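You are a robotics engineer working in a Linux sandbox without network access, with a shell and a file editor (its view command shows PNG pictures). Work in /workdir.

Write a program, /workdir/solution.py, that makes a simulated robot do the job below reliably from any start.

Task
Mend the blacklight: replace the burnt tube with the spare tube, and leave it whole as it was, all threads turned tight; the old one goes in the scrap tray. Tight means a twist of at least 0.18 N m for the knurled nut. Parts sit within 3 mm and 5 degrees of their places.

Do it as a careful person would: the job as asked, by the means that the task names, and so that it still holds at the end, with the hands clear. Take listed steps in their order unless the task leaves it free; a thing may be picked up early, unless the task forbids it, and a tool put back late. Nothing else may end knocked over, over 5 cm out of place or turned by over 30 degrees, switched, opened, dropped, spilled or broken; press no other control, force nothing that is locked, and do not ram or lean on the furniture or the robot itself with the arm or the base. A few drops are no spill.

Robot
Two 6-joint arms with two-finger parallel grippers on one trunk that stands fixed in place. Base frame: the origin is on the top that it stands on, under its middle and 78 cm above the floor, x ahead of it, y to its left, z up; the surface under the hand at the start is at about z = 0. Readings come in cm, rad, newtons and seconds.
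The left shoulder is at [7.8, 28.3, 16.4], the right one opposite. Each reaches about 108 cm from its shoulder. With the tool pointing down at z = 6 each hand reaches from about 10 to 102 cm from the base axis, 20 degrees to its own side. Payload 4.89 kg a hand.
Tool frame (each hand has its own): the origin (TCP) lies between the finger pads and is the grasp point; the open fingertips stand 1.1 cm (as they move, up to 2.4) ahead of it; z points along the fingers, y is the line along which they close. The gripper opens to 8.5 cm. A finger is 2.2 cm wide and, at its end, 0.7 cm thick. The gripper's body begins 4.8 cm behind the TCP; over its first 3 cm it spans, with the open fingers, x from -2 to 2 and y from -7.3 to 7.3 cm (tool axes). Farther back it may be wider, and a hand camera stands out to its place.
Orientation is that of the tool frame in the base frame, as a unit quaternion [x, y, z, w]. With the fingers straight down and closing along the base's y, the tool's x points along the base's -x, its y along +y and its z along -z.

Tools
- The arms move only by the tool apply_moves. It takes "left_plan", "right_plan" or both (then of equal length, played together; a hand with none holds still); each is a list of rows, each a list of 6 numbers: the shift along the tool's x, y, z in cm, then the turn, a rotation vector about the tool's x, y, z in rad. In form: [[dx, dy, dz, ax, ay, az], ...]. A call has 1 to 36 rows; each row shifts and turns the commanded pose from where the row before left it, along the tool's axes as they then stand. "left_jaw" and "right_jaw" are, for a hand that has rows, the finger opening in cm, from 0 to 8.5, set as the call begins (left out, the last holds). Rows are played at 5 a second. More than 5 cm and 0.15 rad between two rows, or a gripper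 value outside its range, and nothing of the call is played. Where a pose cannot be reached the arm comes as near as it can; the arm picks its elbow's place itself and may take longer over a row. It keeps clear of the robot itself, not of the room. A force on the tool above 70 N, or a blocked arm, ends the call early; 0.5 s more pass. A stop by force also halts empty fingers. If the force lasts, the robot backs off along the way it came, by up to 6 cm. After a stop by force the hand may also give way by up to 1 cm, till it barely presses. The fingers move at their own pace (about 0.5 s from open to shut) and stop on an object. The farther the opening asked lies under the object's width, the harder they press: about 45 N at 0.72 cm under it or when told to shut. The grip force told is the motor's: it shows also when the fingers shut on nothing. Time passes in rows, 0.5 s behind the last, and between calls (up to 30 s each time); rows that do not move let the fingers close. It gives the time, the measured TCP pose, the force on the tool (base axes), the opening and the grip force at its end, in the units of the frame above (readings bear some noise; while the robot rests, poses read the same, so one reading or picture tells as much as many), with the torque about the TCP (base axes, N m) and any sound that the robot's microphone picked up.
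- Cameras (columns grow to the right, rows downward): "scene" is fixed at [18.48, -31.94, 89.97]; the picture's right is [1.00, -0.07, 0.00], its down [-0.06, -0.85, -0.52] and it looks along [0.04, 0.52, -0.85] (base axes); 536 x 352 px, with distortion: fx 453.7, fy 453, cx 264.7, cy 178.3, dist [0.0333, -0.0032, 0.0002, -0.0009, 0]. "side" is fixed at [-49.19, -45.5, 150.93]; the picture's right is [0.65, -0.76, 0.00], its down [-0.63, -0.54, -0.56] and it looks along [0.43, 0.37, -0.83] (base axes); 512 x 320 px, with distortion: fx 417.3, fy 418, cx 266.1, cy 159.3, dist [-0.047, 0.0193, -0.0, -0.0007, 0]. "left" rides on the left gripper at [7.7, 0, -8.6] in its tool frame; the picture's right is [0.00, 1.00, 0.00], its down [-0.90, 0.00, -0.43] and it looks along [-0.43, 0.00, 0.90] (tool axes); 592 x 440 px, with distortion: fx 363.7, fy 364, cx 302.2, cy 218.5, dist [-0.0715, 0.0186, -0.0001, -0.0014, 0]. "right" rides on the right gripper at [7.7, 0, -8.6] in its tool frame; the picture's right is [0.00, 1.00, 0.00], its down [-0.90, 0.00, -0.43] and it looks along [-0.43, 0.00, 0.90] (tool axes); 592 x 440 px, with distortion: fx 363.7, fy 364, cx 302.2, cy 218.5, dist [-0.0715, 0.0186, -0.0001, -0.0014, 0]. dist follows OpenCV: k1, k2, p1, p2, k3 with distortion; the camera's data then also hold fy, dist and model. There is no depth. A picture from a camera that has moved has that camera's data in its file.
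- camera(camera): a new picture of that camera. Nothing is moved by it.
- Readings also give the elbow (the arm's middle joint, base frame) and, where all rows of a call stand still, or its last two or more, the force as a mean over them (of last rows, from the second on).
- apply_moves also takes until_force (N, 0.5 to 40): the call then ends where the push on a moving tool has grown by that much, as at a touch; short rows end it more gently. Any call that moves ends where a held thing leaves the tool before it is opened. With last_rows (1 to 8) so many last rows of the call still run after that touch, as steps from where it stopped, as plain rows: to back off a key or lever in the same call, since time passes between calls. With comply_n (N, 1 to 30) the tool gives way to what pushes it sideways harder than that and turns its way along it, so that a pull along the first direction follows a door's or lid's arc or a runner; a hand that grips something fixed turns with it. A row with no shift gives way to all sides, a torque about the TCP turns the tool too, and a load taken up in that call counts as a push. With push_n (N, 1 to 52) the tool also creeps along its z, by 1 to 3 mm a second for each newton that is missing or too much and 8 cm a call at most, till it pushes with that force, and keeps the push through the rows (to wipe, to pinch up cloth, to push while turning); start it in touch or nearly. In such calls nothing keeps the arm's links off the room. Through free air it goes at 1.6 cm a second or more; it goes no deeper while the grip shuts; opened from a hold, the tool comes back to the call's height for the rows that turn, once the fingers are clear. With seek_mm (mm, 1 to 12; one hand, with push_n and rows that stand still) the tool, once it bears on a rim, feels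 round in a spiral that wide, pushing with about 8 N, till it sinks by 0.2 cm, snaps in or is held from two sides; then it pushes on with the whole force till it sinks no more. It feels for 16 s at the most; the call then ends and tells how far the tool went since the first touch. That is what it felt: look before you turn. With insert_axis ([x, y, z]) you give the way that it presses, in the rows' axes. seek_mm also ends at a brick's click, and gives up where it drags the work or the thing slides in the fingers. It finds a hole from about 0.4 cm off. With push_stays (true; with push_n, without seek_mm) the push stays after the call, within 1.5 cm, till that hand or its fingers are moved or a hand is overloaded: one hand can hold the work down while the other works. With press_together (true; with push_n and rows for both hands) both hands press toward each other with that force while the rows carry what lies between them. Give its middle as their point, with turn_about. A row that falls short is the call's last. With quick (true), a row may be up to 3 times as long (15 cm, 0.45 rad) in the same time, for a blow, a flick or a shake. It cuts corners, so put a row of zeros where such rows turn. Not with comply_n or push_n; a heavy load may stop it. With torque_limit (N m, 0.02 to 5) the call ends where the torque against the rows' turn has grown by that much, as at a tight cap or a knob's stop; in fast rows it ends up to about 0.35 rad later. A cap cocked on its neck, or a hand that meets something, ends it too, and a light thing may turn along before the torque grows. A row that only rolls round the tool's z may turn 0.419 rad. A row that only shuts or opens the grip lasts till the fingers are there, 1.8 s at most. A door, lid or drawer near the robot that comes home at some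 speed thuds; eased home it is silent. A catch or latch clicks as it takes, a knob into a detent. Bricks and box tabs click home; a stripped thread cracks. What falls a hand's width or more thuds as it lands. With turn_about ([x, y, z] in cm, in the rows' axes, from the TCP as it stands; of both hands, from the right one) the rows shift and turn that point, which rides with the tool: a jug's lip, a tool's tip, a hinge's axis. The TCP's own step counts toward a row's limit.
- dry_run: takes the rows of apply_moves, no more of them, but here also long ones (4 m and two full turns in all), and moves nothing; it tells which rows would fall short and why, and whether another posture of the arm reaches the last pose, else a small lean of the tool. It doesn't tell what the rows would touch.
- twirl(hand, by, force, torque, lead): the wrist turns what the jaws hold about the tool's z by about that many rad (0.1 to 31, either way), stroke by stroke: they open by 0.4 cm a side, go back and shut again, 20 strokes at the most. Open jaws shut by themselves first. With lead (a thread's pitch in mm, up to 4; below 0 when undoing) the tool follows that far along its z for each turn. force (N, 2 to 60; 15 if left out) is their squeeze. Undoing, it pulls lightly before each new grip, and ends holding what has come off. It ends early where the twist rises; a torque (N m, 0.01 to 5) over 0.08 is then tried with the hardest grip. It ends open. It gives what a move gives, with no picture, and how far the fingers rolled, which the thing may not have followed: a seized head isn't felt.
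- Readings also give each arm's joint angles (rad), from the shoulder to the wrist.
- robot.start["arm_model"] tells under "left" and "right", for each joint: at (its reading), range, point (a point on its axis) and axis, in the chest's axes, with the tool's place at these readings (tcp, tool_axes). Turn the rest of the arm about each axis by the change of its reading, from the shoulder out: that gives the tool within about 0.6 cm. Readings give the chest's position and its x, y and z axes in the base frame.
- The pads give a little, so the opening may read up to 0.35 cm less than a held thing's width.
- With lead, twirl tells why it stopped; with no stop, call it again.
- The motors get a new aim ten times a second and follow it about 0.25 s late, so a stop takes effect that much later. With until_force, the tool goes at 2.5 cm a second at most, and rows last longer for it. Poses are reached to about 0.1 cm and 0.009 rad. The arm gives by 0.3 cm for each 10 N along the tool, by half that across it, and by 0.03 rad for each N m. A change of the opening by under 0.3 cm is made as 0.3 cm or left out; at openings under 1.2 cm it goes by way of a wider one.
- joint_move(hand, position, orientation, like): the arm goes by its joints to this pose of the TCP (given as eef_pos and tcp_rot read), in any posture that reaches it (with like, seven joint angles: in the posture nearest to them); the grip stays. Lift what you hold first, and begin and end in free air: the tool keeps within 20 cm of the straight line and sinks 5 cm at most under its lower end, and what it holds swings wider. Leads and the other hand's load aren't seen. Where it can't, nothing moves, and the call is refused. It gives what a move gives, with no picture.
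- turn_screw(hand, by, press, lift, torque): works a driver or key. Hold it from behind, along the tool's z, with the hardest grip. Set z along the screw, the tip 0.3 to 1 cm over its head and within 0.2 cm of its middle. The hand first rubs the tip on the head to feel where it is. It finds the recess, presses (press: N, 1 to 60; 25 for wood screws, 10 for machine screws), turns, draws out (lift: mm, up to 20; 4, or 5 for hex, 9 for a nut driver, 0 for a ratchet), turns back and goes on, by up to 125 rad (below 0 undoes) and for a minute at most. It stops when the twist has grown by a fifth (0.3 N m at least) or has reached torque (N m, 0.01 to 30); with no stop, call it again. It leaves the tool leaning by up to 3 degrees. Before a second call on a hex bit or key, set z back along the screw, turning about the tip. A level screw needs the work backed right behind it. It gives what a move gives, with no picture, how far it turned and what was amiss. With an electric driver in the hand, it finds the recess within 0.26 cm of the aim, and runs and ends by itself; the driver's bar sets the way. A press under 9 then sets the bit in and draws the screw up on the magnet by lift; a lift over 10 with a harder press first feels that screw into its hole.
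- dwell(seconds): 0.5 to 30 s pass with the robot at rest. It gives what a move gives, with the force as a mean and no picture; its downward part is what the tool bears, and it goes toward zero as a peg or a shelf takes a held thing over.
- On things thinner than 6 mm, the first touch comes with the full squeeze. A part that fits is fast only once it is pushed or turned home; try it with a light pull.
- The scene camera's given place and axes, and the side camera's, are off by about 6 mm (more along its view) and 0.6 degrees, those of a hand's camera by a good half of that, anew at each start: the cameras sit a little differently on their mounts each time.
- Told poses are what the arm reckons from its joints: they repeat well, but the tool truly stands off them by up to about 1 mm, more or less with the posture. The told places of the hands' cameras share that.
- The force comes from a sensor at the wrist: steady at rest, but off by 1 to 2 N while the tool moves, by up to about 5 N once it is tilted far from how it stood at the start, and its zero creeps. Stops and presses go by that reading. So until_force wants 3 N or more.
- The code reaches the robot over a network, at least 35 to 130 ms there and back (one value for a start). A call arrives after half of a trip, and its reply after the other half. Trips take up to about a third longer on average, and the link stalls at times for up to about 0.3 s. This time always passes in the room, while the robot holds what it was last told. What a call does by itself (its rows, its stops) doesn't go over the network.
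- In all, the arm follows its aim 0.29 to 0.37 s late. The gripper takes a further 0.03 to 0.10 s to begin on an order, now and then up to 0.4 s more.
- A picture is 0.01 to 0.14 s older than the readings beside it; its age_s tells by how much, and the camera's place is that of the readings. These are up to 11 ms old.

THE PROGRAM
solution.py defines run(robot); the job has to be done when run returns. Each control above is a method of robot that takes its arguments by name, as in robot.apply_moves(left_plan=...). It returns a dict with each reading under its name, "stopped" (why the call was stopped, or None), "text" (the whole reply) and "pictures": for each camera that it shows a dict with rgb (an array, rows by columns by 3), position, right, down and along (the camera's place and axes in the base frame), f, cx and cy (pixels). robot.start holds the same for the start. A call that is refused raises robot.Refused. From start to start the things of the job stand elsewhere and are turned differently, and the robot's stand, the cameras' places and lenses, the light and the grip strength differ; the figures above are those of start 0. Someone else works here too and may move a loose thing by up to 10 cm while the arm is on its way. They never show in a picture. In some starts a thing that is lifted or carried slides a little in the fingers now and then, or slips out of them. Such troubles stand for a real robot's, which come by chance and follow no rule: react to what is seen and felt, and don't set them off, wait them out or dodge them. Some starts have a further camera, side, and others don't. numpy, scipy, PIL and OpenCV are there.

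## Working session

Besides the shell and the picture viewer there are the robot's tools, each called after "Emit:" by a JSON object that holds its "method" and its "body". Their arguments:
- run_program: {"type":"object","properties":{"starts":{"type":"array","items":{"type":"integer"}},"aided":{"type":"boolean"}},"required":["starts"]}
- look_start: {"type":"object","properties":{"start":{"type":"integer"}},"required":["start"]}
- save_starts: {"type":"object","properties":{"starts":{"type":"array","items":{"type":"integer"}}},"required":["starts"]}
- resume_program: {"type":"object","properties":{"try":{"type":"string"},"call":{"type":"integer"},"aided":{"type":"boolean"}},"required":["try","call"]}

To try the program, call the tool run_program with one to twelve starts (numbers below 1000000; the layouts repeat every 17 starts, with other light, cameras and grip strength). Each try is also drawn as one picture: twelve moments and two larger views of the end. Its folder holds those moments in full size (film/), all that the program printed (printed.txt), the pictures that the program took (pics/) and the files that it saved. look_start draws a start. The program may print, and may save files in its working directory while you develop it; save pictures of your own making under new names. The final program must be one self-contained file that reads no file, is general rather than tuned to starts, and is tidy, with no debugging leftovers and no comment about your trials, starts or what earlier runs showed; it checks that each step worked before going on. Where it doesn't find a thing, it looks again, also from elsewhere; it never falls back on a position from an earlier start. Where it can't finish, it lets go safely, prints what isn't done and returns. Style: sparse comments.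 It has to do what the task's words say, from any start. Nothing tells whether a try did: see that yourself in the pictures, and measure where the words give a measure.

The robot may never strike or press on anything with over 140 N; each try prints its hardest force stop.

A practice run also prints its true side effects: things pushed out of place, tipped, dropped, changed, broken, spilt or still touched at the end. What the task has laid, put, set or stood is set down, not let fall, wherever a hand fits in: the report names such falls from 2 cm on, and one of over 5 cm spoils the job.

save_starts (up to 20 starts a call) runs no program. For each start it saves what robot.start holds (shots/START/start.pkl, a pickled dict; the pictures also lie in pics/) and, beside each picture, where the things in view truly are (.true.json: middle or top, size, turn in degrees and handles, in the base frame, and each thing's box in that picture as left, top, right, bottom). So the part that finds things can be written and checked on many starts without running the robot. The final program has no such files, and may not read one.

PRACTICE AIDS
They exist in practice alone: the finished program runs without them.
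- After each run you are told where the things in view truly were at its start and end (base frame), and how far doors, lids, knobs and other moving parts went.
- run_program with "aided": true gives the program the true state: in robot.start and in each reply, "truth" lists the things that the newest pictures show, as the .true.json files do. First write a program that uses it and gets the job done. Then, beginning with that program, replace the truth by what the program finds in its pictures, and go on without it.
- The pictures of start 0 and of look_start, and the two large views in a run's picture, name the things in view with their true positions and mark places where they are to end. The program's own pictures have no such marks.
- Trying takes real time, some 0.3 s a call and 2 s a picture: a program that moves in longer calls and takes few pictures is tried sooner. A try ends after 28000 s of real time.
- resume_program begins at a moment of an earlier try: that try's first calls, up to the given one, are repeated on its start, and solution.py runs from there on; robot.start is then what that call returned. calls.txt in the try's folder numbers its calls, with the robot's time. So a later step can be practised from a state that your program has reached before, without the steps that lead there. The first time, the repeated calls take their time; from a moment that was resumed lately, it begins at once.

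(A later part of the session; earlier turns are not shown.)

```bash
cd /workdir; ls; ls src; wc -l src/*; cat src/a_motion.py
```

```text
__pycache__
ds.py
lg
m1.py
mont.py
mounts.pkl
pics
runs
shots
showtruth.py
solution.py
src
start0
t1.py
t2.py
t3.py
t4.py
t5.py
t6.py
t7.py
v
vh.py
xlib.py
a_motion.py
aided.py
b_view.py
c_shapes.py
d_match.py
exp1.py
  248 src/a_motion.py
  199 src/aided.py
  122 src/b_view.py
  155 src/c_shapes.py
  162 src/d_match.py
   32 src/exp1.py
  918 total
import cv2
import numpy as np
from scipy.spatial.transform import Rotation

PI = np.pi
UP = np.array([0.0, 0.0, 1.0])


class Trouble(Exception):
    """A step of the job could not be done."""


# ---------------------------------------------------------------- geometry

def wrap(angle):
    return (angle + PI) % (2 * PI) - PI


def turn(vector):
    return Rotation.from_rotvec(vector).as_matrix()


def rotvec(matrix):
    return Rotation.from_matrix(matrix).as_rotvec()


def norm(vector):
    return float(np.linalg.norm(vector))


def ray(yaw):
    return np.array([np.cos(yaw), np.sin(yaw), 0.0])


def frame(position=(0, 0, 0), axes=np.eye(3)):
    pose = np.eye(4)
    pose[:3, :3], pose[:3, 3] = axes, position
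    return pose


def flat(x, y, z, yaw):
    return frame([x, y, z], turn([0, 0, yaw]))


def down(x, y, z, yaw):
    """Tool pose with the fingers down and the camera on the side that yaw points to."""
    return frame([x, y, z], turn([0, 0, yaw]) @ np.diag([1.0, -1.0, -1.0]))


def yaw_of(pose):
    return float(np.arctan2(pose[1, 0], pose[0, 0]))


def shifted(pose, shift):
    return frame(pose[:3, 3] + shift, pose[:3, :3])


def at_height(pose, z):
    return shifted(pose, UP * (z - pose[2, 3]))


def carry(pose, points):
    return np.asarray(points, float) @ pose[:3, :3].T + pose[:3, 3]


def inverse(pose):
    return np.linalg.inv(pose)


def fingertip(opening):
    """How far the fingertips stand ahead of the TCP."""
    return float(np.sqrt(5.7 ** 2 - (opening / 2 - 0.5) ** 2) - 3.22)


# ---------------------------------------------------------------- arms

ROW_CM, ROW_RAD, ROLL_RAD, ROLL_MAX = 4.8, 0.145, 0.416, 2.9
UPPER_ARM, FOREARM, WRIST_LINK, TOOL_LENGTH, SIDE_OFFSET = 42.5, 39.2, 10.0, 24.2, 13.4
STILL = [0.0] * 6


def row_between(a, b):
    step = inverse(a) @ b
    return [float(v) for v in (*step[:3, 3], *rotvec(step[:3, :3]))]


class Arm:
    """Moves one arm through poses of the base frame; aim is the pose last commanded."""

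    def __init__(self, robot, name):
        self.robot, self.name = robot, name
        self.side = 1 if name == "right" else -1
        axis = robot.start["arm_model"][name]["point"][0]
        self.base = np.add(robot.start["chest position"], axis)
        self.reply = robot.start
        self.aim = self.pose

    def reading(self, key):
        return self.reply[f"{self.name}_{key}"]

    @property
    def pose(self):
        return frame(self.reading("eef_pos"), Rotation.from_quat(self.reading("tcp_rot")).as_matrix())

    @property
    def opening(self):
        return self.reading("opening")

    @property
    def force(self):
        return np.array(self.reply.get(f"{self.name}_mean force", self.reading("contact_force")))

    def heard(self, sound):
        return any(line.startswith("heard") and sound in line for line in self.reply["text"].split("\n"))

    def posture(self, pose):
        """Base joint, wrist roll, and the span from shoulder to wrist, for a tool pose."""
        wrist = pose[:3, 3] - TOOL_LENGTH * pose[:3, 2] - self.base
        radius = max(np.hypot(wrist[0], wrist[1]), SIDE_OFFSET)
        heading = np.arctan2(wrist[1], wrist[0]) - self.side * np.arcsin(SIDE_OFFSET / radius)
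        link = np.cross(pose[:3, 2], ray(heading + PI / 2))
        link /= norm(link)
        roll = np.arctan2(-pose[:3, 0] @ np.cross(pose[:3, 2], link), -pose[:3, 0] @ link)
        inner = wrist - WRIST_LINK * link
        span = np.hypot(inner @ ray(heading), inner[2])
        return self.side * wrap(heading), self.side * roll, span, inner @ ray(heading)

    def within_reach(self, pose):
        _, roll, span, ahead = self.posture(pose)
        return abs(roll) < ROLL_MAX + 0.06 and 16.5 < span < UPPER_ARM + FOREARM - 2.5 and ahead > 5

    def line(self, a, b, step):
        """Poses from a to b, turning the way round that the wrist allows."""
        (base_a, roll_a, *_), (base_b, roll_b, *_) = self.posture(a), self.posture(b)
        swing = wrap(yaw_of(b) - yaw_of(a))
        needed = self.side * (wrap(base_b - base_a) - (roll_b - roll_a))
        swing += 2 * PI * round((needed - swing) / (2 * PI))
        lean = rotvec((turn(UP * swing) @ a[:3, :3]).T @ b[:3, :3])
        shift = b[:3, 3] - a[:3, 3]
        count = int(max(1, np.ceil(norm(shift) / step), np.ceil(norm(lean) / ROW_RAD)))
        poses = []
        if abs(swing) + norm(lean) > count * ROW_RAD:
            if a[2, 2] < -0.9999 and norm(lean) < 0.02:
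                rest = swing - np.sign(swing) * count * (ROW_RAD - norm(lean) / count)
                rolls = int(np.ceil(abs(rest) / ROLL_RAD))
                poses = [a @ frame(axes=turn(-UP * rest * i / rolls)) for i in range(1, rolls + 1)]
                a, swing = poses[-1], swing - rest
                lean = rotvec((turn(UP * swing) @ a[:3, :3]).T @ b[:3, :3])
            else:
                count = int(np.ceil((abs(swing) + norm(lean)) / ROW_RAD))
        for t in np.arange(1, count + 1) / count:
            poses.append(frame(a[:3, 3] + t * shift, turn(UP * swing * t) @ a[:3, :3] @ turn(lean * t)))
        return poses

    def path(self, waypoints, step=ROW_CM):
        poses = [self.aim]
        for goal in waypoints:
            poses += self.line(poses[-1], goal, step)
        return poses[1:]

    def play(self, poses, jaw=None, **options):
        """Plays the poses as rows; False if the call ended before the last one."""
        for first in range(0, len(poses), 36):
            part = [self.aim] + poses[first:first + 36]
            rows = [np.round(row_between(a, b), 6).tolist() for a, b in zip(part, part[1:])]
            call = {f"{self.name}_plan": rows, **options}
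            if jaw is not None:
                call[f"{self.name}_jaw"] = float(np.clip(jaw, 0, 8.5))
            self.reply = self.robot.apply_moves(**call)
            self.aim, pose = part[-1], self.pose
            miss = row_between(self.aim, pose)
            if self.reply["stopped"] or "out of reach" in self.reply["text"] or norm(miss[:3]) > 0.8:
                self.aim = self.nearest_on(part, pose)
                return False
            if norm(self.force) < 2.5:
                self.aim = self.aim @ frame(0.2 * np.array(miss[:3]), turn(0.2 * np.array(miss[3:])))
        return True

    @staticmethod
    def nearest_on(poses, pose):
        """Where the commanded pose lies after a call that ended early."""
        weight = np.array([1, 1, 1, 5, 5, 5])
        best, gap = pose, 0.35
        for a, b in zip(poses, poses[1:]):
            row, got = np.array(row_between(a, b)), np.array(row_between(a, pose))
            t = np.clip((row * weight) @ (got * weight) / max(norm(row * weight) ** 2, 1e-9), 0, 1)
            if norm((got - t * row) * weight) < gap:
                best, gap = a @ frame(t * row[:3], turn(t * row[3:])), norm((got - t * row) * weight)
        return best

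    def go(self, *waypoints, jaw=None, step=ROW_CM, settle=1, **options):
        return self.play(self.path(waypoints, step) + [waypoints[-1]] * settle, jaw, **options)

    def touch(self, goal, force=4.0, step=0.4):
        """A slow move that ends at a touch; True if it touched."""
        return not self.play(self.path([goal], step), until_force=force)

    def grip(self, opening):
        self.play([self.aim], opening)

    def can_go(self, *waypoints):
        if not all(self.within_reach(pose) for pose in waypoints):
            return False
        poses = [self.aim] + self.path(waypoints)
        keep = np.unique(np.linspace(0, len(poses) - 1, min(len(poses), 37)).round().astype(int))
        rows = [row_between(poses[i], poses[j]) for i, j in zip(keep, keep[1:])]
        return "fall short" not in self.robot.dry_run(**{f"{self.name}_plan": rows})["text"]

    def around_base(self, base, reach, z, roll):
        heading = self.side * base
        x, y, _ = self.base + reach * ray(heading) + SIDE_OFFSET * ray(heading + self.side * PI / 2)
        return down(x, y, z, PI + heading - self.side * roll)

    def polar(self, pose):
        base, roll, _, ahead = self.posture(pose)
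        return np.array([base, ahead + WRIST_LINK, pose[2, 3], roll])

    def swing(self, *goals):
        """Moves with the fingers down along arcs round the arm's own base."""
        start, poses = self.polar(self.aim), [self.aim]
        for goal in goals:
            count = 1 + int(norm(np.subtract(goal, start) * [8, 0.25, 0.25, 3]))
            for t in np.arange(1, count + 1) / count:
                poses += self.line(poses[-1], self.around_base(*(start + t * (goal - start))), ROW_CM)
            start = np.array(goal, float)
        return self.play(poses[1:])

    def park(self):
        """Folds the arm high up with its shoulder turned away from the work."""
        if self.aim[2, 3] < 36:
            self.go(at_height(self.aim, 36), settle=0)
        base, _, _, roll = self.polar(self.aim)
        self.swing(np.array([base, 22, 60, roll]), np.array([2.36, 22, 60, np.clip(roll + 2.36 - base, -2, 2.5)]))

    def come_to(self, pose):
        """From far or from the parking place to a pose high over the work."""
        if self.aim[2, 3] < 36:
            self.go(at_height(self.aim, 36), settle=0)
        now, goal = self.polar(self.aim), self.polar(pose)
        if now[0] > 2:
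            self.swing(np.array([goal[0], 22, 60, goal[3]]), goal)
        return self.go(pose)

    def stroke(self, angle, advance=0.0, jaw=None, rate=ROLL_RAD, **options):
        """Rolls about the tool's z, after the fingers have reached jaw."""
        count = int(np.ceil(abs(angle) / rate))
        poses = [self.aim @ frame(UP * advance * t, turn(UP * angle * t)) for t in np.arange(count + 1) / count]
        return self.play(poses if jaw is not None else poses[1:], jaw, **options)
```

```bash
cd /workdir; cat src/b_view.py src/c_shapes.py
```

```text
# ---------------------------------------------------------------- pictures

def box(x, y, z):
    """A box as its low and high corner; each side is a half width or a range."""
    return np.array([side if np.ndim(side) else (-side, side) for side in (x, y, z)], float).T


def corners(solid):
    return np.array([[solid[i, 0], solid[j, 1], solid[k, 2]] for i in (0, 1) for j in (0, 1) for k in (0, 1)])


def fingers(opening):
    """Boxes round the fingers, their links and the gripper's body, in the tool frame."""
    tip, gap = fingertip(opening), opening / 2
    solids = [box(2.2, 6.0, (-6.0, -4.8))]
    for side in (-1, 1):
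        solids.append(box(1.15, sorted([side * gap, side * (gap + 0.8)]), (tip - 3.9, tip)))
        solids.append(box(1.0, sorted([side * gap, side * (gap + 1.5)]), (tip - 4.5, tip - 0.8)))
        solids.append(box(1.7, sorted([side * (gap - 0.3), side * (gap + 3.4)]), (-5.5, tip - 3.9)))
    return solids


class View:
    """One picture with its camera, its edges and its colours."""

    def __init__(self, picture, mount):
        axes = Rotation.from_matrix(np.column_stack([picture[k] for k in ("right", "down", "along")]))
        self.told = frame(picture["position"], axes.as_matrix())
        self.camera = self.told @ mount
        self.focal = np.array([picture["f"], picture.get("fy", picture["f"])])
        self.centre = np.array([picture["cx"], picture["cy"]])
        self.lens = picture.get("dist", np.zeros(5))
        self.rgb = cv2.GaussianBlur(np.asarray(picture["rgb"], np.float32), (0, 0), 0.9)
        self.clear = np.zeros(self.rgb.shape[:2], np.uint8)
        self.clear[3:-3, 3:-3] = 1
        self.fields = {}
        self.find_edges()
        self.find_colours()

    def find_edges(self):
        level = np.log(self.rgb + 14)
        gx, gy = (cv2.Sobel(level, cv2.CV_32F, *order, scale=0.125) for order in ((1, 0), (0, 1)))
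        slope = np.sqrt((gx * gx + gy * gy).mean(2))
        angle = 0.5 * np.arctan2(2 * (gx * gy).sum(2), (gx * gx - gy * gy).sum(2))
        noise = float(np.median(slope))
        floor = 0.006 + 1.5 * noise * np.sqrt(140 / (self.rgb.mean(2) + 14))
        rows, columns = np.nonzero((slope > floor) & (self.clear > 0))
        spot, angle, peak = np.column_stack([columns, rows]), angle[rows, columns], slope[rows, columns]
        normal = np.column_stack([np.cos(angle), np.sin(angle)])
        before, after = (self.sample(slope, spot + side * normal) for side in (-1, 1))
        ridge = (peak > before) & (peak >= after)
        offset = 0.5 * (before - after)[ridge] / (before - 2 * peak + after)[ridge]
        self.edges = spot[ridge] + offset[:, None] * normal[ridge]
        self.slants = np.exp(2j * angle[ridge])
        self.strengths = np.clip(peak / floor[rows, columns] - 0.8, 0, 1)[ridge]
        self.tree = cKDTree(self.key(self.edges, self.slants))

    def find_colours(self):
        grey = np.median(self.rgb[:260][self.rgb[:260].mean(2) > np.percentile(self.rgb[:260].mean(2), 55)], 0)
        r, g, b = np.moveaxis(np.log((self.rgb + 8) / (grey + 8)), 2, 0)
        light = (r + g + b) / 3

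        def over(value, level, width):
            return np.clip((value - level) / width + 0.5, 0, 1)

        plain = 1 - over(np.maximum(abs(r - g), abs(b - g)), 0.22, 0.15)
        self.colours = {
            "yellow": over(g - b + 0.2 * over(self.rgb[..., 0], 240, 20), 0.38, 0.2) * (1 - over(r - g, 0.68, 0.2)),
            "red": over(r - g, 0.65, 0.25) * (1 - over(g - b, 0.4, 0.25)) * over(r - b, 0.4, 0.2),
            "purple": over(b - g, 0.3, 0.2) * over(b - r, 0.05, 0.1),
            "dark": plain * (1 - over(light, -0.6, 0.3)),
            "pale": plain * over(light, -0.75, 0.3),
            "white": plain * over(light, -0.2, 0.2),
        }

    @staticmethod
    def key(pixels, slants):
        return np.column_stack([pixels, 3.5 * slants.real, 3.5 * slants.imag])

    @staticmethod
    def sample(image, pixels):
        return map_coordinates(image, [pixels[..., 1], pixels[..., 0]], order=1)

    def pick(self, image, pixels):
        """The nearest pixels' values; the rim of every such image is empty."""
        height, width = image.shape
        return image[np.clip(pixels[..., 1] + 0.5, 0, height - 1).astype(int),
                     np.clip(pixels[..., 0] + 0.5, 0, width - 1).astype(int)]

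    def project(self, points):
        local = (points - self.camera[:3, 3]) @ self.camera[:3, :3]
        depth = np.maximum(local[..., 2], 0.5)
        x, y = np.clip(local[..., 0] / depth, -1.5, 1.5), np.clip(local[..., 1] / depth, -1.5, 1.5)
        k1, k2, p1, p2, _ = self.lens
        r2 = x * x + y * y
        gain = 1 + r2 * (k1 + k2 * r2)
        u = x * gain + 2 * p1 * x * y + p2 * (r2 + 2 * x * x)
        v = y * gain + 2 * p2 * x * y + p1 * (r2 + 2 * y * y)
        return np.stack([u, v], -1) * self.focal + self.centre

    def hide(self, pose, solids):
        """Leaves out what these boxes cover."""
        for solid in solids:
            hull = cv2.convexHull(self.project(carry(pose, corners(solid))).round().astype(np.int32))
            cv2.fillConvexPoly(self.clear, hull, 0)
            cv2.polylines(self.clear, [hull], True, 0, 5)
        self.fields = {}

    def field(self, blur):
        """For each pixel, the slant of the edges near it, as a complex number no larger than 1."""
        if blur not in self.fields:
            image = np.zeros((*self.clear.shape, 2), np.float32)
            column, row = self.edges.round().astype(int).T
            spacing = np.sqrt(2 / (1 + abs(self.slants.real)))
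            value = self.slants * self.strengths / np.sqrt(spacing) * self.clear[row, column]
            image[row, column] = np.column_stack([value.real, value.imag])
            image = cv2.GaussianBlur(image, (0, 0), blur) * (2.5 * blur)
            slants = image[..., 0] + 1j * image[..., 1]
            self.fields[blur] = (slants / np.maximum(abs(slants), 1) * self.clear).astype(np.complex64)
        return self.fields[blur]


# ---------------------------------------------------------------- the things of the job

class Shape:
    """A thing's edges as points, its colours as spots, and the boxes that hide them. x is its length."""

    def __init__(self, name, length, width, height):
        self.name, self.size = name, np.array([length, width, height])
        self.width, self.height, self.top = width, height, height / 2
        self.edges, self.solids, self.spots = np.zeros((0, 10)), [], {}

    def add(self, points, tangents, facing=0.0, radius=0.0):
        """An edge with a radius is a cylinder's outline; one with a facing shows from that side only."""
        rows = np.zeros((len(points), 10))
        rows[:, :3], rows[:, 3:6], rows[:, 6:9], rows[:, 9] = points, tangents, facing, radius
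        self.edges = np.vstack([self.edges, rows])

    def line(self, a, b, radius=0.0):
        step = np.subtract(b, a)
        count = int(2 + 4 * np.sqrt(norm(step)))
        self.add(a + np.outer((np.arange(count) + 0.5) / count, step), step / norm(step), radius=radius)

    def rod(self, a, b, radius):
        self.line(a, b, radius)
        self.line(a, b, -radius)

    def ring(self, centre, radius, axis=UP, outer=False):
        first = np.roll(axis, 1)
        angles = np.linspace(0, 2 * PI, int(10 + 14 * radius), endpoint=False)[:, None]
        out = np.cos(angles) * first + np.sin(angles) * np.cross(axis, first)
        self.add(centre + radius * out, np.cross(axis, out), out if outer else 0.0)

    def rectangle(self, x, y, z):
        for side in (-1, 1):
            self.line((-x, side * y, z), (x, side * y, z))
            self.line((side * x, -y, z), (side * x, y, z))

    def paint(self, colour, xs, ys, z):
        spots = [(x, y, z) for x in {*xs, *np.negative(xs)} for y in {*ys, *np.negative(ys)}]
        self.spots[colour] = np.array([*self.spots.get(colour, []), *spots], float)

    def include(self, part, centre, with_edges):
        if with_edges:
            self.edges = np.vstack([self.edges, part.edges + [*centre, *[0] * 7]])
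        self.solids += [solid + centre for solid in part.solids]
        for colour, spots in part.spots.items():
            self.spots[colour] = np.array([*self.spots.get(colour, []), *(spots + centre)])

    def seen(self, points, eye):
        """Which of these points no box of the thing hides from the eye."""
        shown = np.ones(len(points), bool)
        for low, high in self.solids:
            with np.errstate(divide="ignore", invalid="ignore"):
                a, b = (low + 0.04 - points) / (eye - points), (high - 0.04 - points) / (eye - points)
            shown &= np.maximum(np.minimum(a, b).max(1), 0) >= np.maximum(a, b).min(1)
        return shown

    def outline(self, eye):
        """Points and tangents of the edges that show from the eye, given in the thing's frame."""
        points, tangents, facing, radius = np.split(self.edges, [3, 6, 9], axis=1)
        aside = np.cross(tangents, eye - points)
        points = points + radius * aside / (np.linalg.norm(aside, axis=1, keepdims=True) + 1e-9)
        shown = ((facing * (eye - points)).sum(1) >= 0) & self.seen(points, eye)
        return points[shown], tangents[shown]


def frame_shape(name, width, height, window, rail, colour):
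    shape = Shape(name, 2 * PLATE_END, width, height)
    shape.window, half, top = window, width / 2, height / 2
    for z in (top, -top):
        shape.rectangle(PLATE_END, half, z)
    for side in (-1, 1):
        shape.line((side * window, -half, top), (side * window, half, top))
        shape.line((-window, side * (half - rail), top), (window, side * (half - rail), top))
        shape.solids.append(box(sorted([side * window, side * PLATE_END]), half, top))
        shape.solids.append(box(PLATE_END, sorted([side * half, side * (half - rail)]), top))
    shape.paint(colour, (8.1, 9.6), (half - 1.2, half - 0.5), top)
    shape.paint(colour, (1.5, 4.5), (half - rail / 2,), top)
    return shape


def plate_shape(*figures):
    shape = frame_shape(*figures)
    for side in (-1, 1):
        shape.ring((side * STUD_X, 0, shape.top), 0.41)
    return shape


def tube_shape(name, colour):
    shape = Shape(name, 14.6, 1.6, 1.6)
    shape.top = 0.0
    shape.rod((-6.8, 0, 0), (0, 0, 0), 0.8)
    shape.rod((0, 0, 0), (6.8, 0, 0), 0.8)
    for side in (-1, 1):
        shape.rod((side * 6.85, 0, 0), (side * 7.3, 0, 0), 0.23)
        shape.line((side * 7.3, -0.15, 0.15), (side * 7.3, 0.15, 0.15))
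        for x in (5.6, 6.8):
            shape.ring((side * x, 0, 0), 0.8, ray(0), outer=True)
    shape.solids.append(box(6.8, 0.55, 0.55))
    shape.paint("yellow", (7.0, 7.15), (0,), 0.1)
    shape.paint(colour, (0.7, 2.1, 3.5), (0,), 0.55)
    return shape


def nut_shape():
    shape = Shape("knurled nut", 2.6, 2.6, 1.6)
    shape.ring((0, 0, 0.79), 1.23)
    shape.ring((0, 0, 0.8), 0.3)
    shape.ring((0, 0, -0.62), 1.22, outer=True)
    shape.rod((0, 0, -0.6), (0, 0, 0.7), 1.27)
    shape.solids.append(box(0.9, 0.9, 0.75))
    shape.paint("yellow", (0.3, 0.7), (0.7,), 0.8)
    return shape


def tray_shape():
    shape = Shape("scrap tray", 21.0, 10.0, 2.6)
    shape.rectangle(10.5, 5.0, 1.3)
    shape.rectangle(10.1, 4.6, 1.3)
    for side in (-1, 1):
        shape.solids.append(box(sorted([side * 10.1, side * 10.5]), 5.0, 1.3))
        shape.solids.append(box(10.5, sorted([side * 4.6, side * 5.0]), 1.3))
    shape.solids.append(box(10.5, 5.0, (-1.3, TRAY_FLOOR - 1.3)))
    shape.paint("red", (1, 3, 5, 7, 9.3), (1.8, 3.8), 1.3)
    return shape


def lamp_shape(plates=(), nuts=(), loose_edges=False):
    """The lamp with these plates on it and nuts at these ends; its origin is on the table."""
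    shape = Shape("blacklight", 23.6, 9.6, 7.7)
    for z in (0.1, BASE_TOP):
        shape.rectangle(11.78, 4.78, z)
    shape.solids.append(box(11.8, 4.8, (0, BASE_TOP)))
    shape.paint("dark", (2, 6, 11), (4.0,), BASE_TOP)
    shape.top = BASE_TOP
    for part in (HOUSING, *plates):
        shape.include(part, UP * (shape.top + part.top), loose_edges or not plates)
        shape.top += part.height
    for end in nuts:
        shape.include(NUT, np.array([end * STUD_X, 0, shape.top + NUT.top]), loose_edges)
    shape.solids += [box(end * STUD_X + np.array([-0.3, 0.3]), 0.3, (0, STUD_TOP)) for end in (-1, 1)]
    return shape


PLATE_END, STUD_X, STUD_TOP, BASE_TOP, HOUSING_TOP, TUBE_Z, TRAY_FLOOR = 10.2, 9.0, 7.7, 0.8, 4.6, 3.2, 0.4
HOUSING = frame_shape("housing", 5.6, HOUSING_TOP - BASE_TOP, 7.6, 0.4, "purple")
GUARD = plate_shape("tube guard", 5.6, 0.8, 7.6, 0.6, "yellow")
PANE = plate_shape("filter pane", 5.0, 0.9, 7.2, 0.6, "dark")
PANE.paint("purple", (1, 3.5, 6), (0.9,), 0.2)
PANE.solids.append(box(7.2, 2.0, 0.15))
BEZEL = plate_shape("lamp bezel", 4.4, 0.8, 6.8, 0.7, "pale")
PLATES = (GUARD, PANE, BEZEL)
BURNT, SPARE = tube_shape("burnt tube", "pale"), tube_shape("spare tube", "white")
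NUT, TRAY = nut_shape(), tray_shape()
```

```bash
cd /workdir; cat src/d_match.py; cat vh.py ds.py
```

```text
# ---------------------------------------------------------------- matching shapes to pictures

Match = namedtuple("Match", "pose edges colour shown score")
NO_MATCH = Match(np.eye(4), 0.0, 0.0, 0.0, 0.0)
RANDOM = np.random.default_rng(0)


def moved(pose, steps):
    """The pose after steps of six numbers (shift, turn) in its own axes."""
    steps = np.asarray(steps, float)
    change = np.tile(np.eye(4), (*steps.shape[:-1], 1, 1))
    change[..., :3, :3], change[..., :3, 3] = turn(steps[..., 3:]), steps[..., :3]
    return pose @ change


def draw(view, poses, points, tangents=None):
    """Pixels of a thing's points at these poses, and the edges' normals there as complex numbers."""
    axes = np.swapaxes(poses[..., :3, :3], -1, -2)
    placed = points @ axes + poses[..., None, :3, 3]
    pixels = view.project(placed)
    if tangents is None:
        return pixels
    along = view.project(placed + 0.05 * tangents @ axes) - pixels
    normals = along[..., 1] - 1j * along[..., 0]
    return pixels, normals / (abs(normals) + 1e-9)


def eye_in(view, pose):
    return carry(inverse(pose), view.camera[:3, 3])


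def colour_fit(view, shape, poses, eye):
    shares = []
    for colour, spots in shape.spots.items():
        pixels = draw(view, poses, spots[shape.seen(spots, eye)])
        clear = view.pick(view.clear, pixels)
        shares.append(((view.pick(view.colours[colour], pixels) * clear).sum(-1) + 0.25) / (clear.sum(-1) + 0.5))
    return np.mean(shares, 0)


def rate(view, shape, poses, blur):
    """How well each of many nearby poses suits the picture."""
    eye = eye_in(view, poses[0])
    points, tangents = shape.outline(eye)
    thin = 1 + int(len(points) * blur / 400)
    pixels, normals = draw(view, poses, points[::thin], tangents[::thin])
    agree = (view.pick(view.field(blur), pixels) * np.conj(normals * normals)).real
    shown = view.pick(view.clear, pixels).mean(-1)
    merit = agree.mean(-1) + shown * (0.5 * colour_fit(view, shape, poses, eye) - 0.45)
    return merit / max(shown.max(), 0.2)


def pair_edges(view, shape, pose, reach):
    """The shape's points that have an edge of like slant within reach, with that edge."""
    points, tangents = shape.outline(eye_in(view, pose))
    pixels, normals = draw(view, pose, points, tangents)
    clear = view.pick(view.clear, pixels) > 0
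    gap, index = view.tree.query(view.key(pixels, normals * normals), distance_upper_bound=reach + 1.2)
    found = clear & np.isfinite(gap)
    return points[found], view.edges[index[found]], normals[found], clear


def misses(view, pose, points, edges, normals):
    offsets = draw(view, pose, points) - edges
    return offsets[:, 0] * normals.real + offsets[:, 1] * normals.imag


def solve(residuals, steps, spread):
    """Robust least squares for steps that are expected within spread; a spread of 0 holds one."""
    free = np.flatnonzero(spread)
    for _ in range(3):
        now = residuals(steps)
        slopes = np.column_stack([(residuals(steps + 1e-4 * np.eye(len(steps))[i]) - now) / 1e-4 for i in free])
        weighted = slopes.T * 0.3 / (1 + (now / 0.8) ** 2)
        pull = 1 / np.square(spread)[free]
        steps = steps.copy()
        steps[free] -= np.linalg.solve(weighted @ slopes + np.diag(pull), weighted @ now + pull * steps[free])
    return steps


def judge(view, shape, pose):
    *pairs, clear = pair_edges(view, shape, pose, 1.0)
    edges = np.exp(-0.5 * (misses(view, pose, *pairs) / 1.1) ** 2).sum() / max(clear.sum(), 15)
    colour = float(colour_fit(view, shape, pose, eye_in(view, pose)))
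    shown = float(clear.mean()) if len(clear) else 0.0
    return Match(pose, edges, colour, shown, shown * (edges + 0.5 * colour - 0.5))


def settle(view, shape, pose, spread, steps=np.zeros(6)):
    """Draws the shape onto the nearest edges."""
    for reach in (2.0, 1.3, 1.0):
        pairs = pair_edges(view, shape, moved(pose, steps), reach)[:3]
        steps = solve(lambda trial: misses(view, moved(pose, trial), *pairs), steps, spread)
    return judge(view, shape, moved(pose, steps))


def locate(view, shape, pose, spread, tries=1200):
    """The best fit of the shape near a pose; spread is the doubt along and about its own axes."""
    spread = np.asarray(spread, float)
    best, scatter = np.zeros((1, 6)), spread
    for blur, keep in ((4.0, 30), (2.5, 16), (1.5, 8), (1.0, 8)):
        steps = np.vstack([best, best[RANDOM.integers(len(best), size=tries)]])
        steps[len(best):] += RANDOM.normal(size=(tries, 6)) * scatter * RANDOM.uniform(0.2, 1.2, (tries, 1))
        rating = rate(view, shape, moved(pose, steps), blur) - 0.004 * ((steps / (spread + 1e-9)) ** 2).sum(1)
        best, scatter, tries = steps[np.argsort(-rating)[:keep]], 0.4 * scatter, max(500, tries // 2)
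    fits = [settle(view, shape, pose, spread, steps) for steps in (np.zeros(6), *best[::3])]
    return max(fits, key=lambda fit: fit.score)


def scan(view, shape, z, centre, reach, count=4, cell=0.3):
    """Likely level poses of the shape with its origin at height z, from a top view of the picture."""
    half = int((reach + shape.size[0] / 2) / cell)
    ticks = np.arange(-half, half + 1) * cell
    grid = np.stack(np.meshgrid(centre[0] + ticks, centre[1] + ticks, [z + shape.top], indexing="ij"), -1)[:, :, 0]
    pixels = view.project(grid)
    slants, clear = view.pick(view.field(2.0), pixels), view.pick(view.clear, pixels)
    normals = np.sqrt(slants)
    dx, dy = (normals.real * step[..., 0] + normals.imag * step[..., 1] for step in np.gradient(pixels, axis=(0, 1)))
    slants = abs(slants) * np.exp(2j * np.arctan2(dy, dx))
    points, tangents = shape.outline(UP * 1e3)
    level = (abs(points[:, 2] - shape.top) < 0.85) & (abs(tangents[:, 2]) < 0.6)
    points, headings = points[level], np.arctan2(tangents[level, 1], tangents[level, 0])
    layers = [slants.real, slants.imag] + [view.pick(view.colours[c], pixels) * clear for c in shape.spots]
    span = int(shape.size[0] * 0.56 / cell) + 1

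    def response(layer, spots, weights, yaw):
        kernel = np.zeros((2 * span + 1,) * 2, np.float32)
        np.add.at(kernel, tuple((spots @ turn(UP * yaw).T / cell + span).round().astype(int).T[:2]), weights)
        return cv2.filter2D(np.float32(layer), -1, kernel / len(spots), borderType=cv2.BORDER_CONSTANT)

    yaws = [0.0] if shape.size[0] == shape.width else np.arange(0, PI, PI / 60)
    scores = []
    for yaw in yaws:
        wanted = -np.exp(2j * (headings + yaw))
        scores.append(response(layers[0], points, wanted.real, yaw) + response(layers[1], points, wanted.imag, yaw))
        for layer, spots in zip(layers[2:], shape.spots.values()):
            scores[-1] += response(layer, spots, 0.5 / len(shape.spots), yaw)
    best, which = np.max(scores, 0), np.argmax(scores, 0)
    best[np.linalg.norm(grid[..., :2] - centre[:2], axis=2) > reach] = 0
    peaks = np.argwhere((best == maximum_filter(best, 7)) & (best > 0.25))
    peaks = sorted(map(tuple, peaks), key=lambda peak: -best[peak])[:count]
    return [flat(*grid[peak][:2], z, yaws[which[peak]]) for peak in peaks]


def calibrate(views, shape, pose, mount):
    """The camera's true seat on the hand and the shape's true pose, from views from several sides."""
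    def seen_at(view, steps):
        return view.camera @ inverse(moved(view.told @ mount, steps[:6])) @ moved(pose, steps[6:])

    spread = np.array([0.4, 0.4, 0.4, 0.007, 0.007, 0.007, 1, 1, 0, 0, 0, 0.05])
    starts = [locate(view, shape, pose, [0.5, 0.5, 0.3, 0.004, 0.004, 0.015]).pose for view in views]
    steps = np.zeros(12)
    for reach in (1.0, 2.0, 1.3, 1.0):
        pairs = [pair_edges(view, shape, start, reach)[:3] for view, start in zip(views, starts)]
        for _ in range(2):
            steps = solve(lambda trial: np.concatenate(
                [misses(view, seen_at(view, trial), *pair) for view, pair in zip(views, pairs)]), steps, spread)
        starts = [seen_at(view, steps) for view in views]
    worst = min(judge(view, shape, start).edges for view, start in zip(views, starts))
    return moved(mount, steps[:6]), moved(pose, steps[6:]), worst
import sys,pickle,numpy as np,cv2
from scipy.spatial import cKDTree
from scipy.ndimage import map_coordinates, maximum_filter
from scipy import fft
from scipy.optimize import least_squares
import os
from collections import namedtuple
for f in ('a_motion','b_view','c_shapes','d_match'):
    if os.path.exists(f'/workdir/src/{f}.py'): exec(compile(open(f'/workdir/src/{f}.py').read(),f,'exec'))
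from ds import *; from mont import mont
np.set_printoptions(precision=3,suppress=True,linewidth=160)
def view(e,mount=np.eye(4)):
    v=View(pic(e),mount); v.hide(e['tool'],fingers(e['opening'])); v.raw=cv2.imread(e['file']); return v
def overlay(v,shape,pose,im=None,col=None,scale=1):
    if im is None: im=cv2.resize((255*(v.raw/255.)**0.7).astype(np.uint8),None,fx=scale,fy=scale,interpolation=cv2.INTER_CUBIC)
    pts,tan=shape.outline(eye_in(v,pose)); pix=draw(v,pose,pts)
    *pairs,clear=pair_edges(v,shape,pose,1.0); ms=misses(v,pose,*pairs)
    good=draw(v,pose,pairs[0][abs(ms)<1])
    for P,c in ((pix[clear],(0,0,255)),(good,col or (0,255,0))):
        for p in P: cv2.circle(im,tuple(((p+0.5)*scale*16-8).astype(int)),16,c,-1,cv2.LINE_AA,4)
    return im
def tr(e,name,near=None):
    c=[t for t in e['truth'] if t['name']==name and 'centre' in t]
    if not c: return None
    t=min(c,key=lambda t:norm(np.subtract(t['centre'],near))) if near is not None else c[0]
    return flat(*t['centre'],np.radians(t['yaw']))
def lamp_truth(e):
    p=tr(e,'blacklight housing'); 
    return None if p is None else at_height(p,0)
import pickle,glob,re,cv2,numpy as np
def load(run):
    m=pickle.load(open(f'{run}/meta.pkl','rb'))
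    fs=sorted(f for f in glob.glob(f'{run}/pics/*.png') if not re.search(r'/000_',f))
    assert len(fs)==len(m),(len(fs),len(m))
    for e,f in zip(m,fs): e['file']=f
    return m
def pic(e):
    p=dict(e['pic']); p['rgb']=cv2.imread(e['file'])[:,:,::-1].copy(); return p
STARTS=[0,2,4,5,6,7,8,9,10,13,15,16]
def all_(): return {s:load(f'runs/010_start{s}') for s in STARTS}
```

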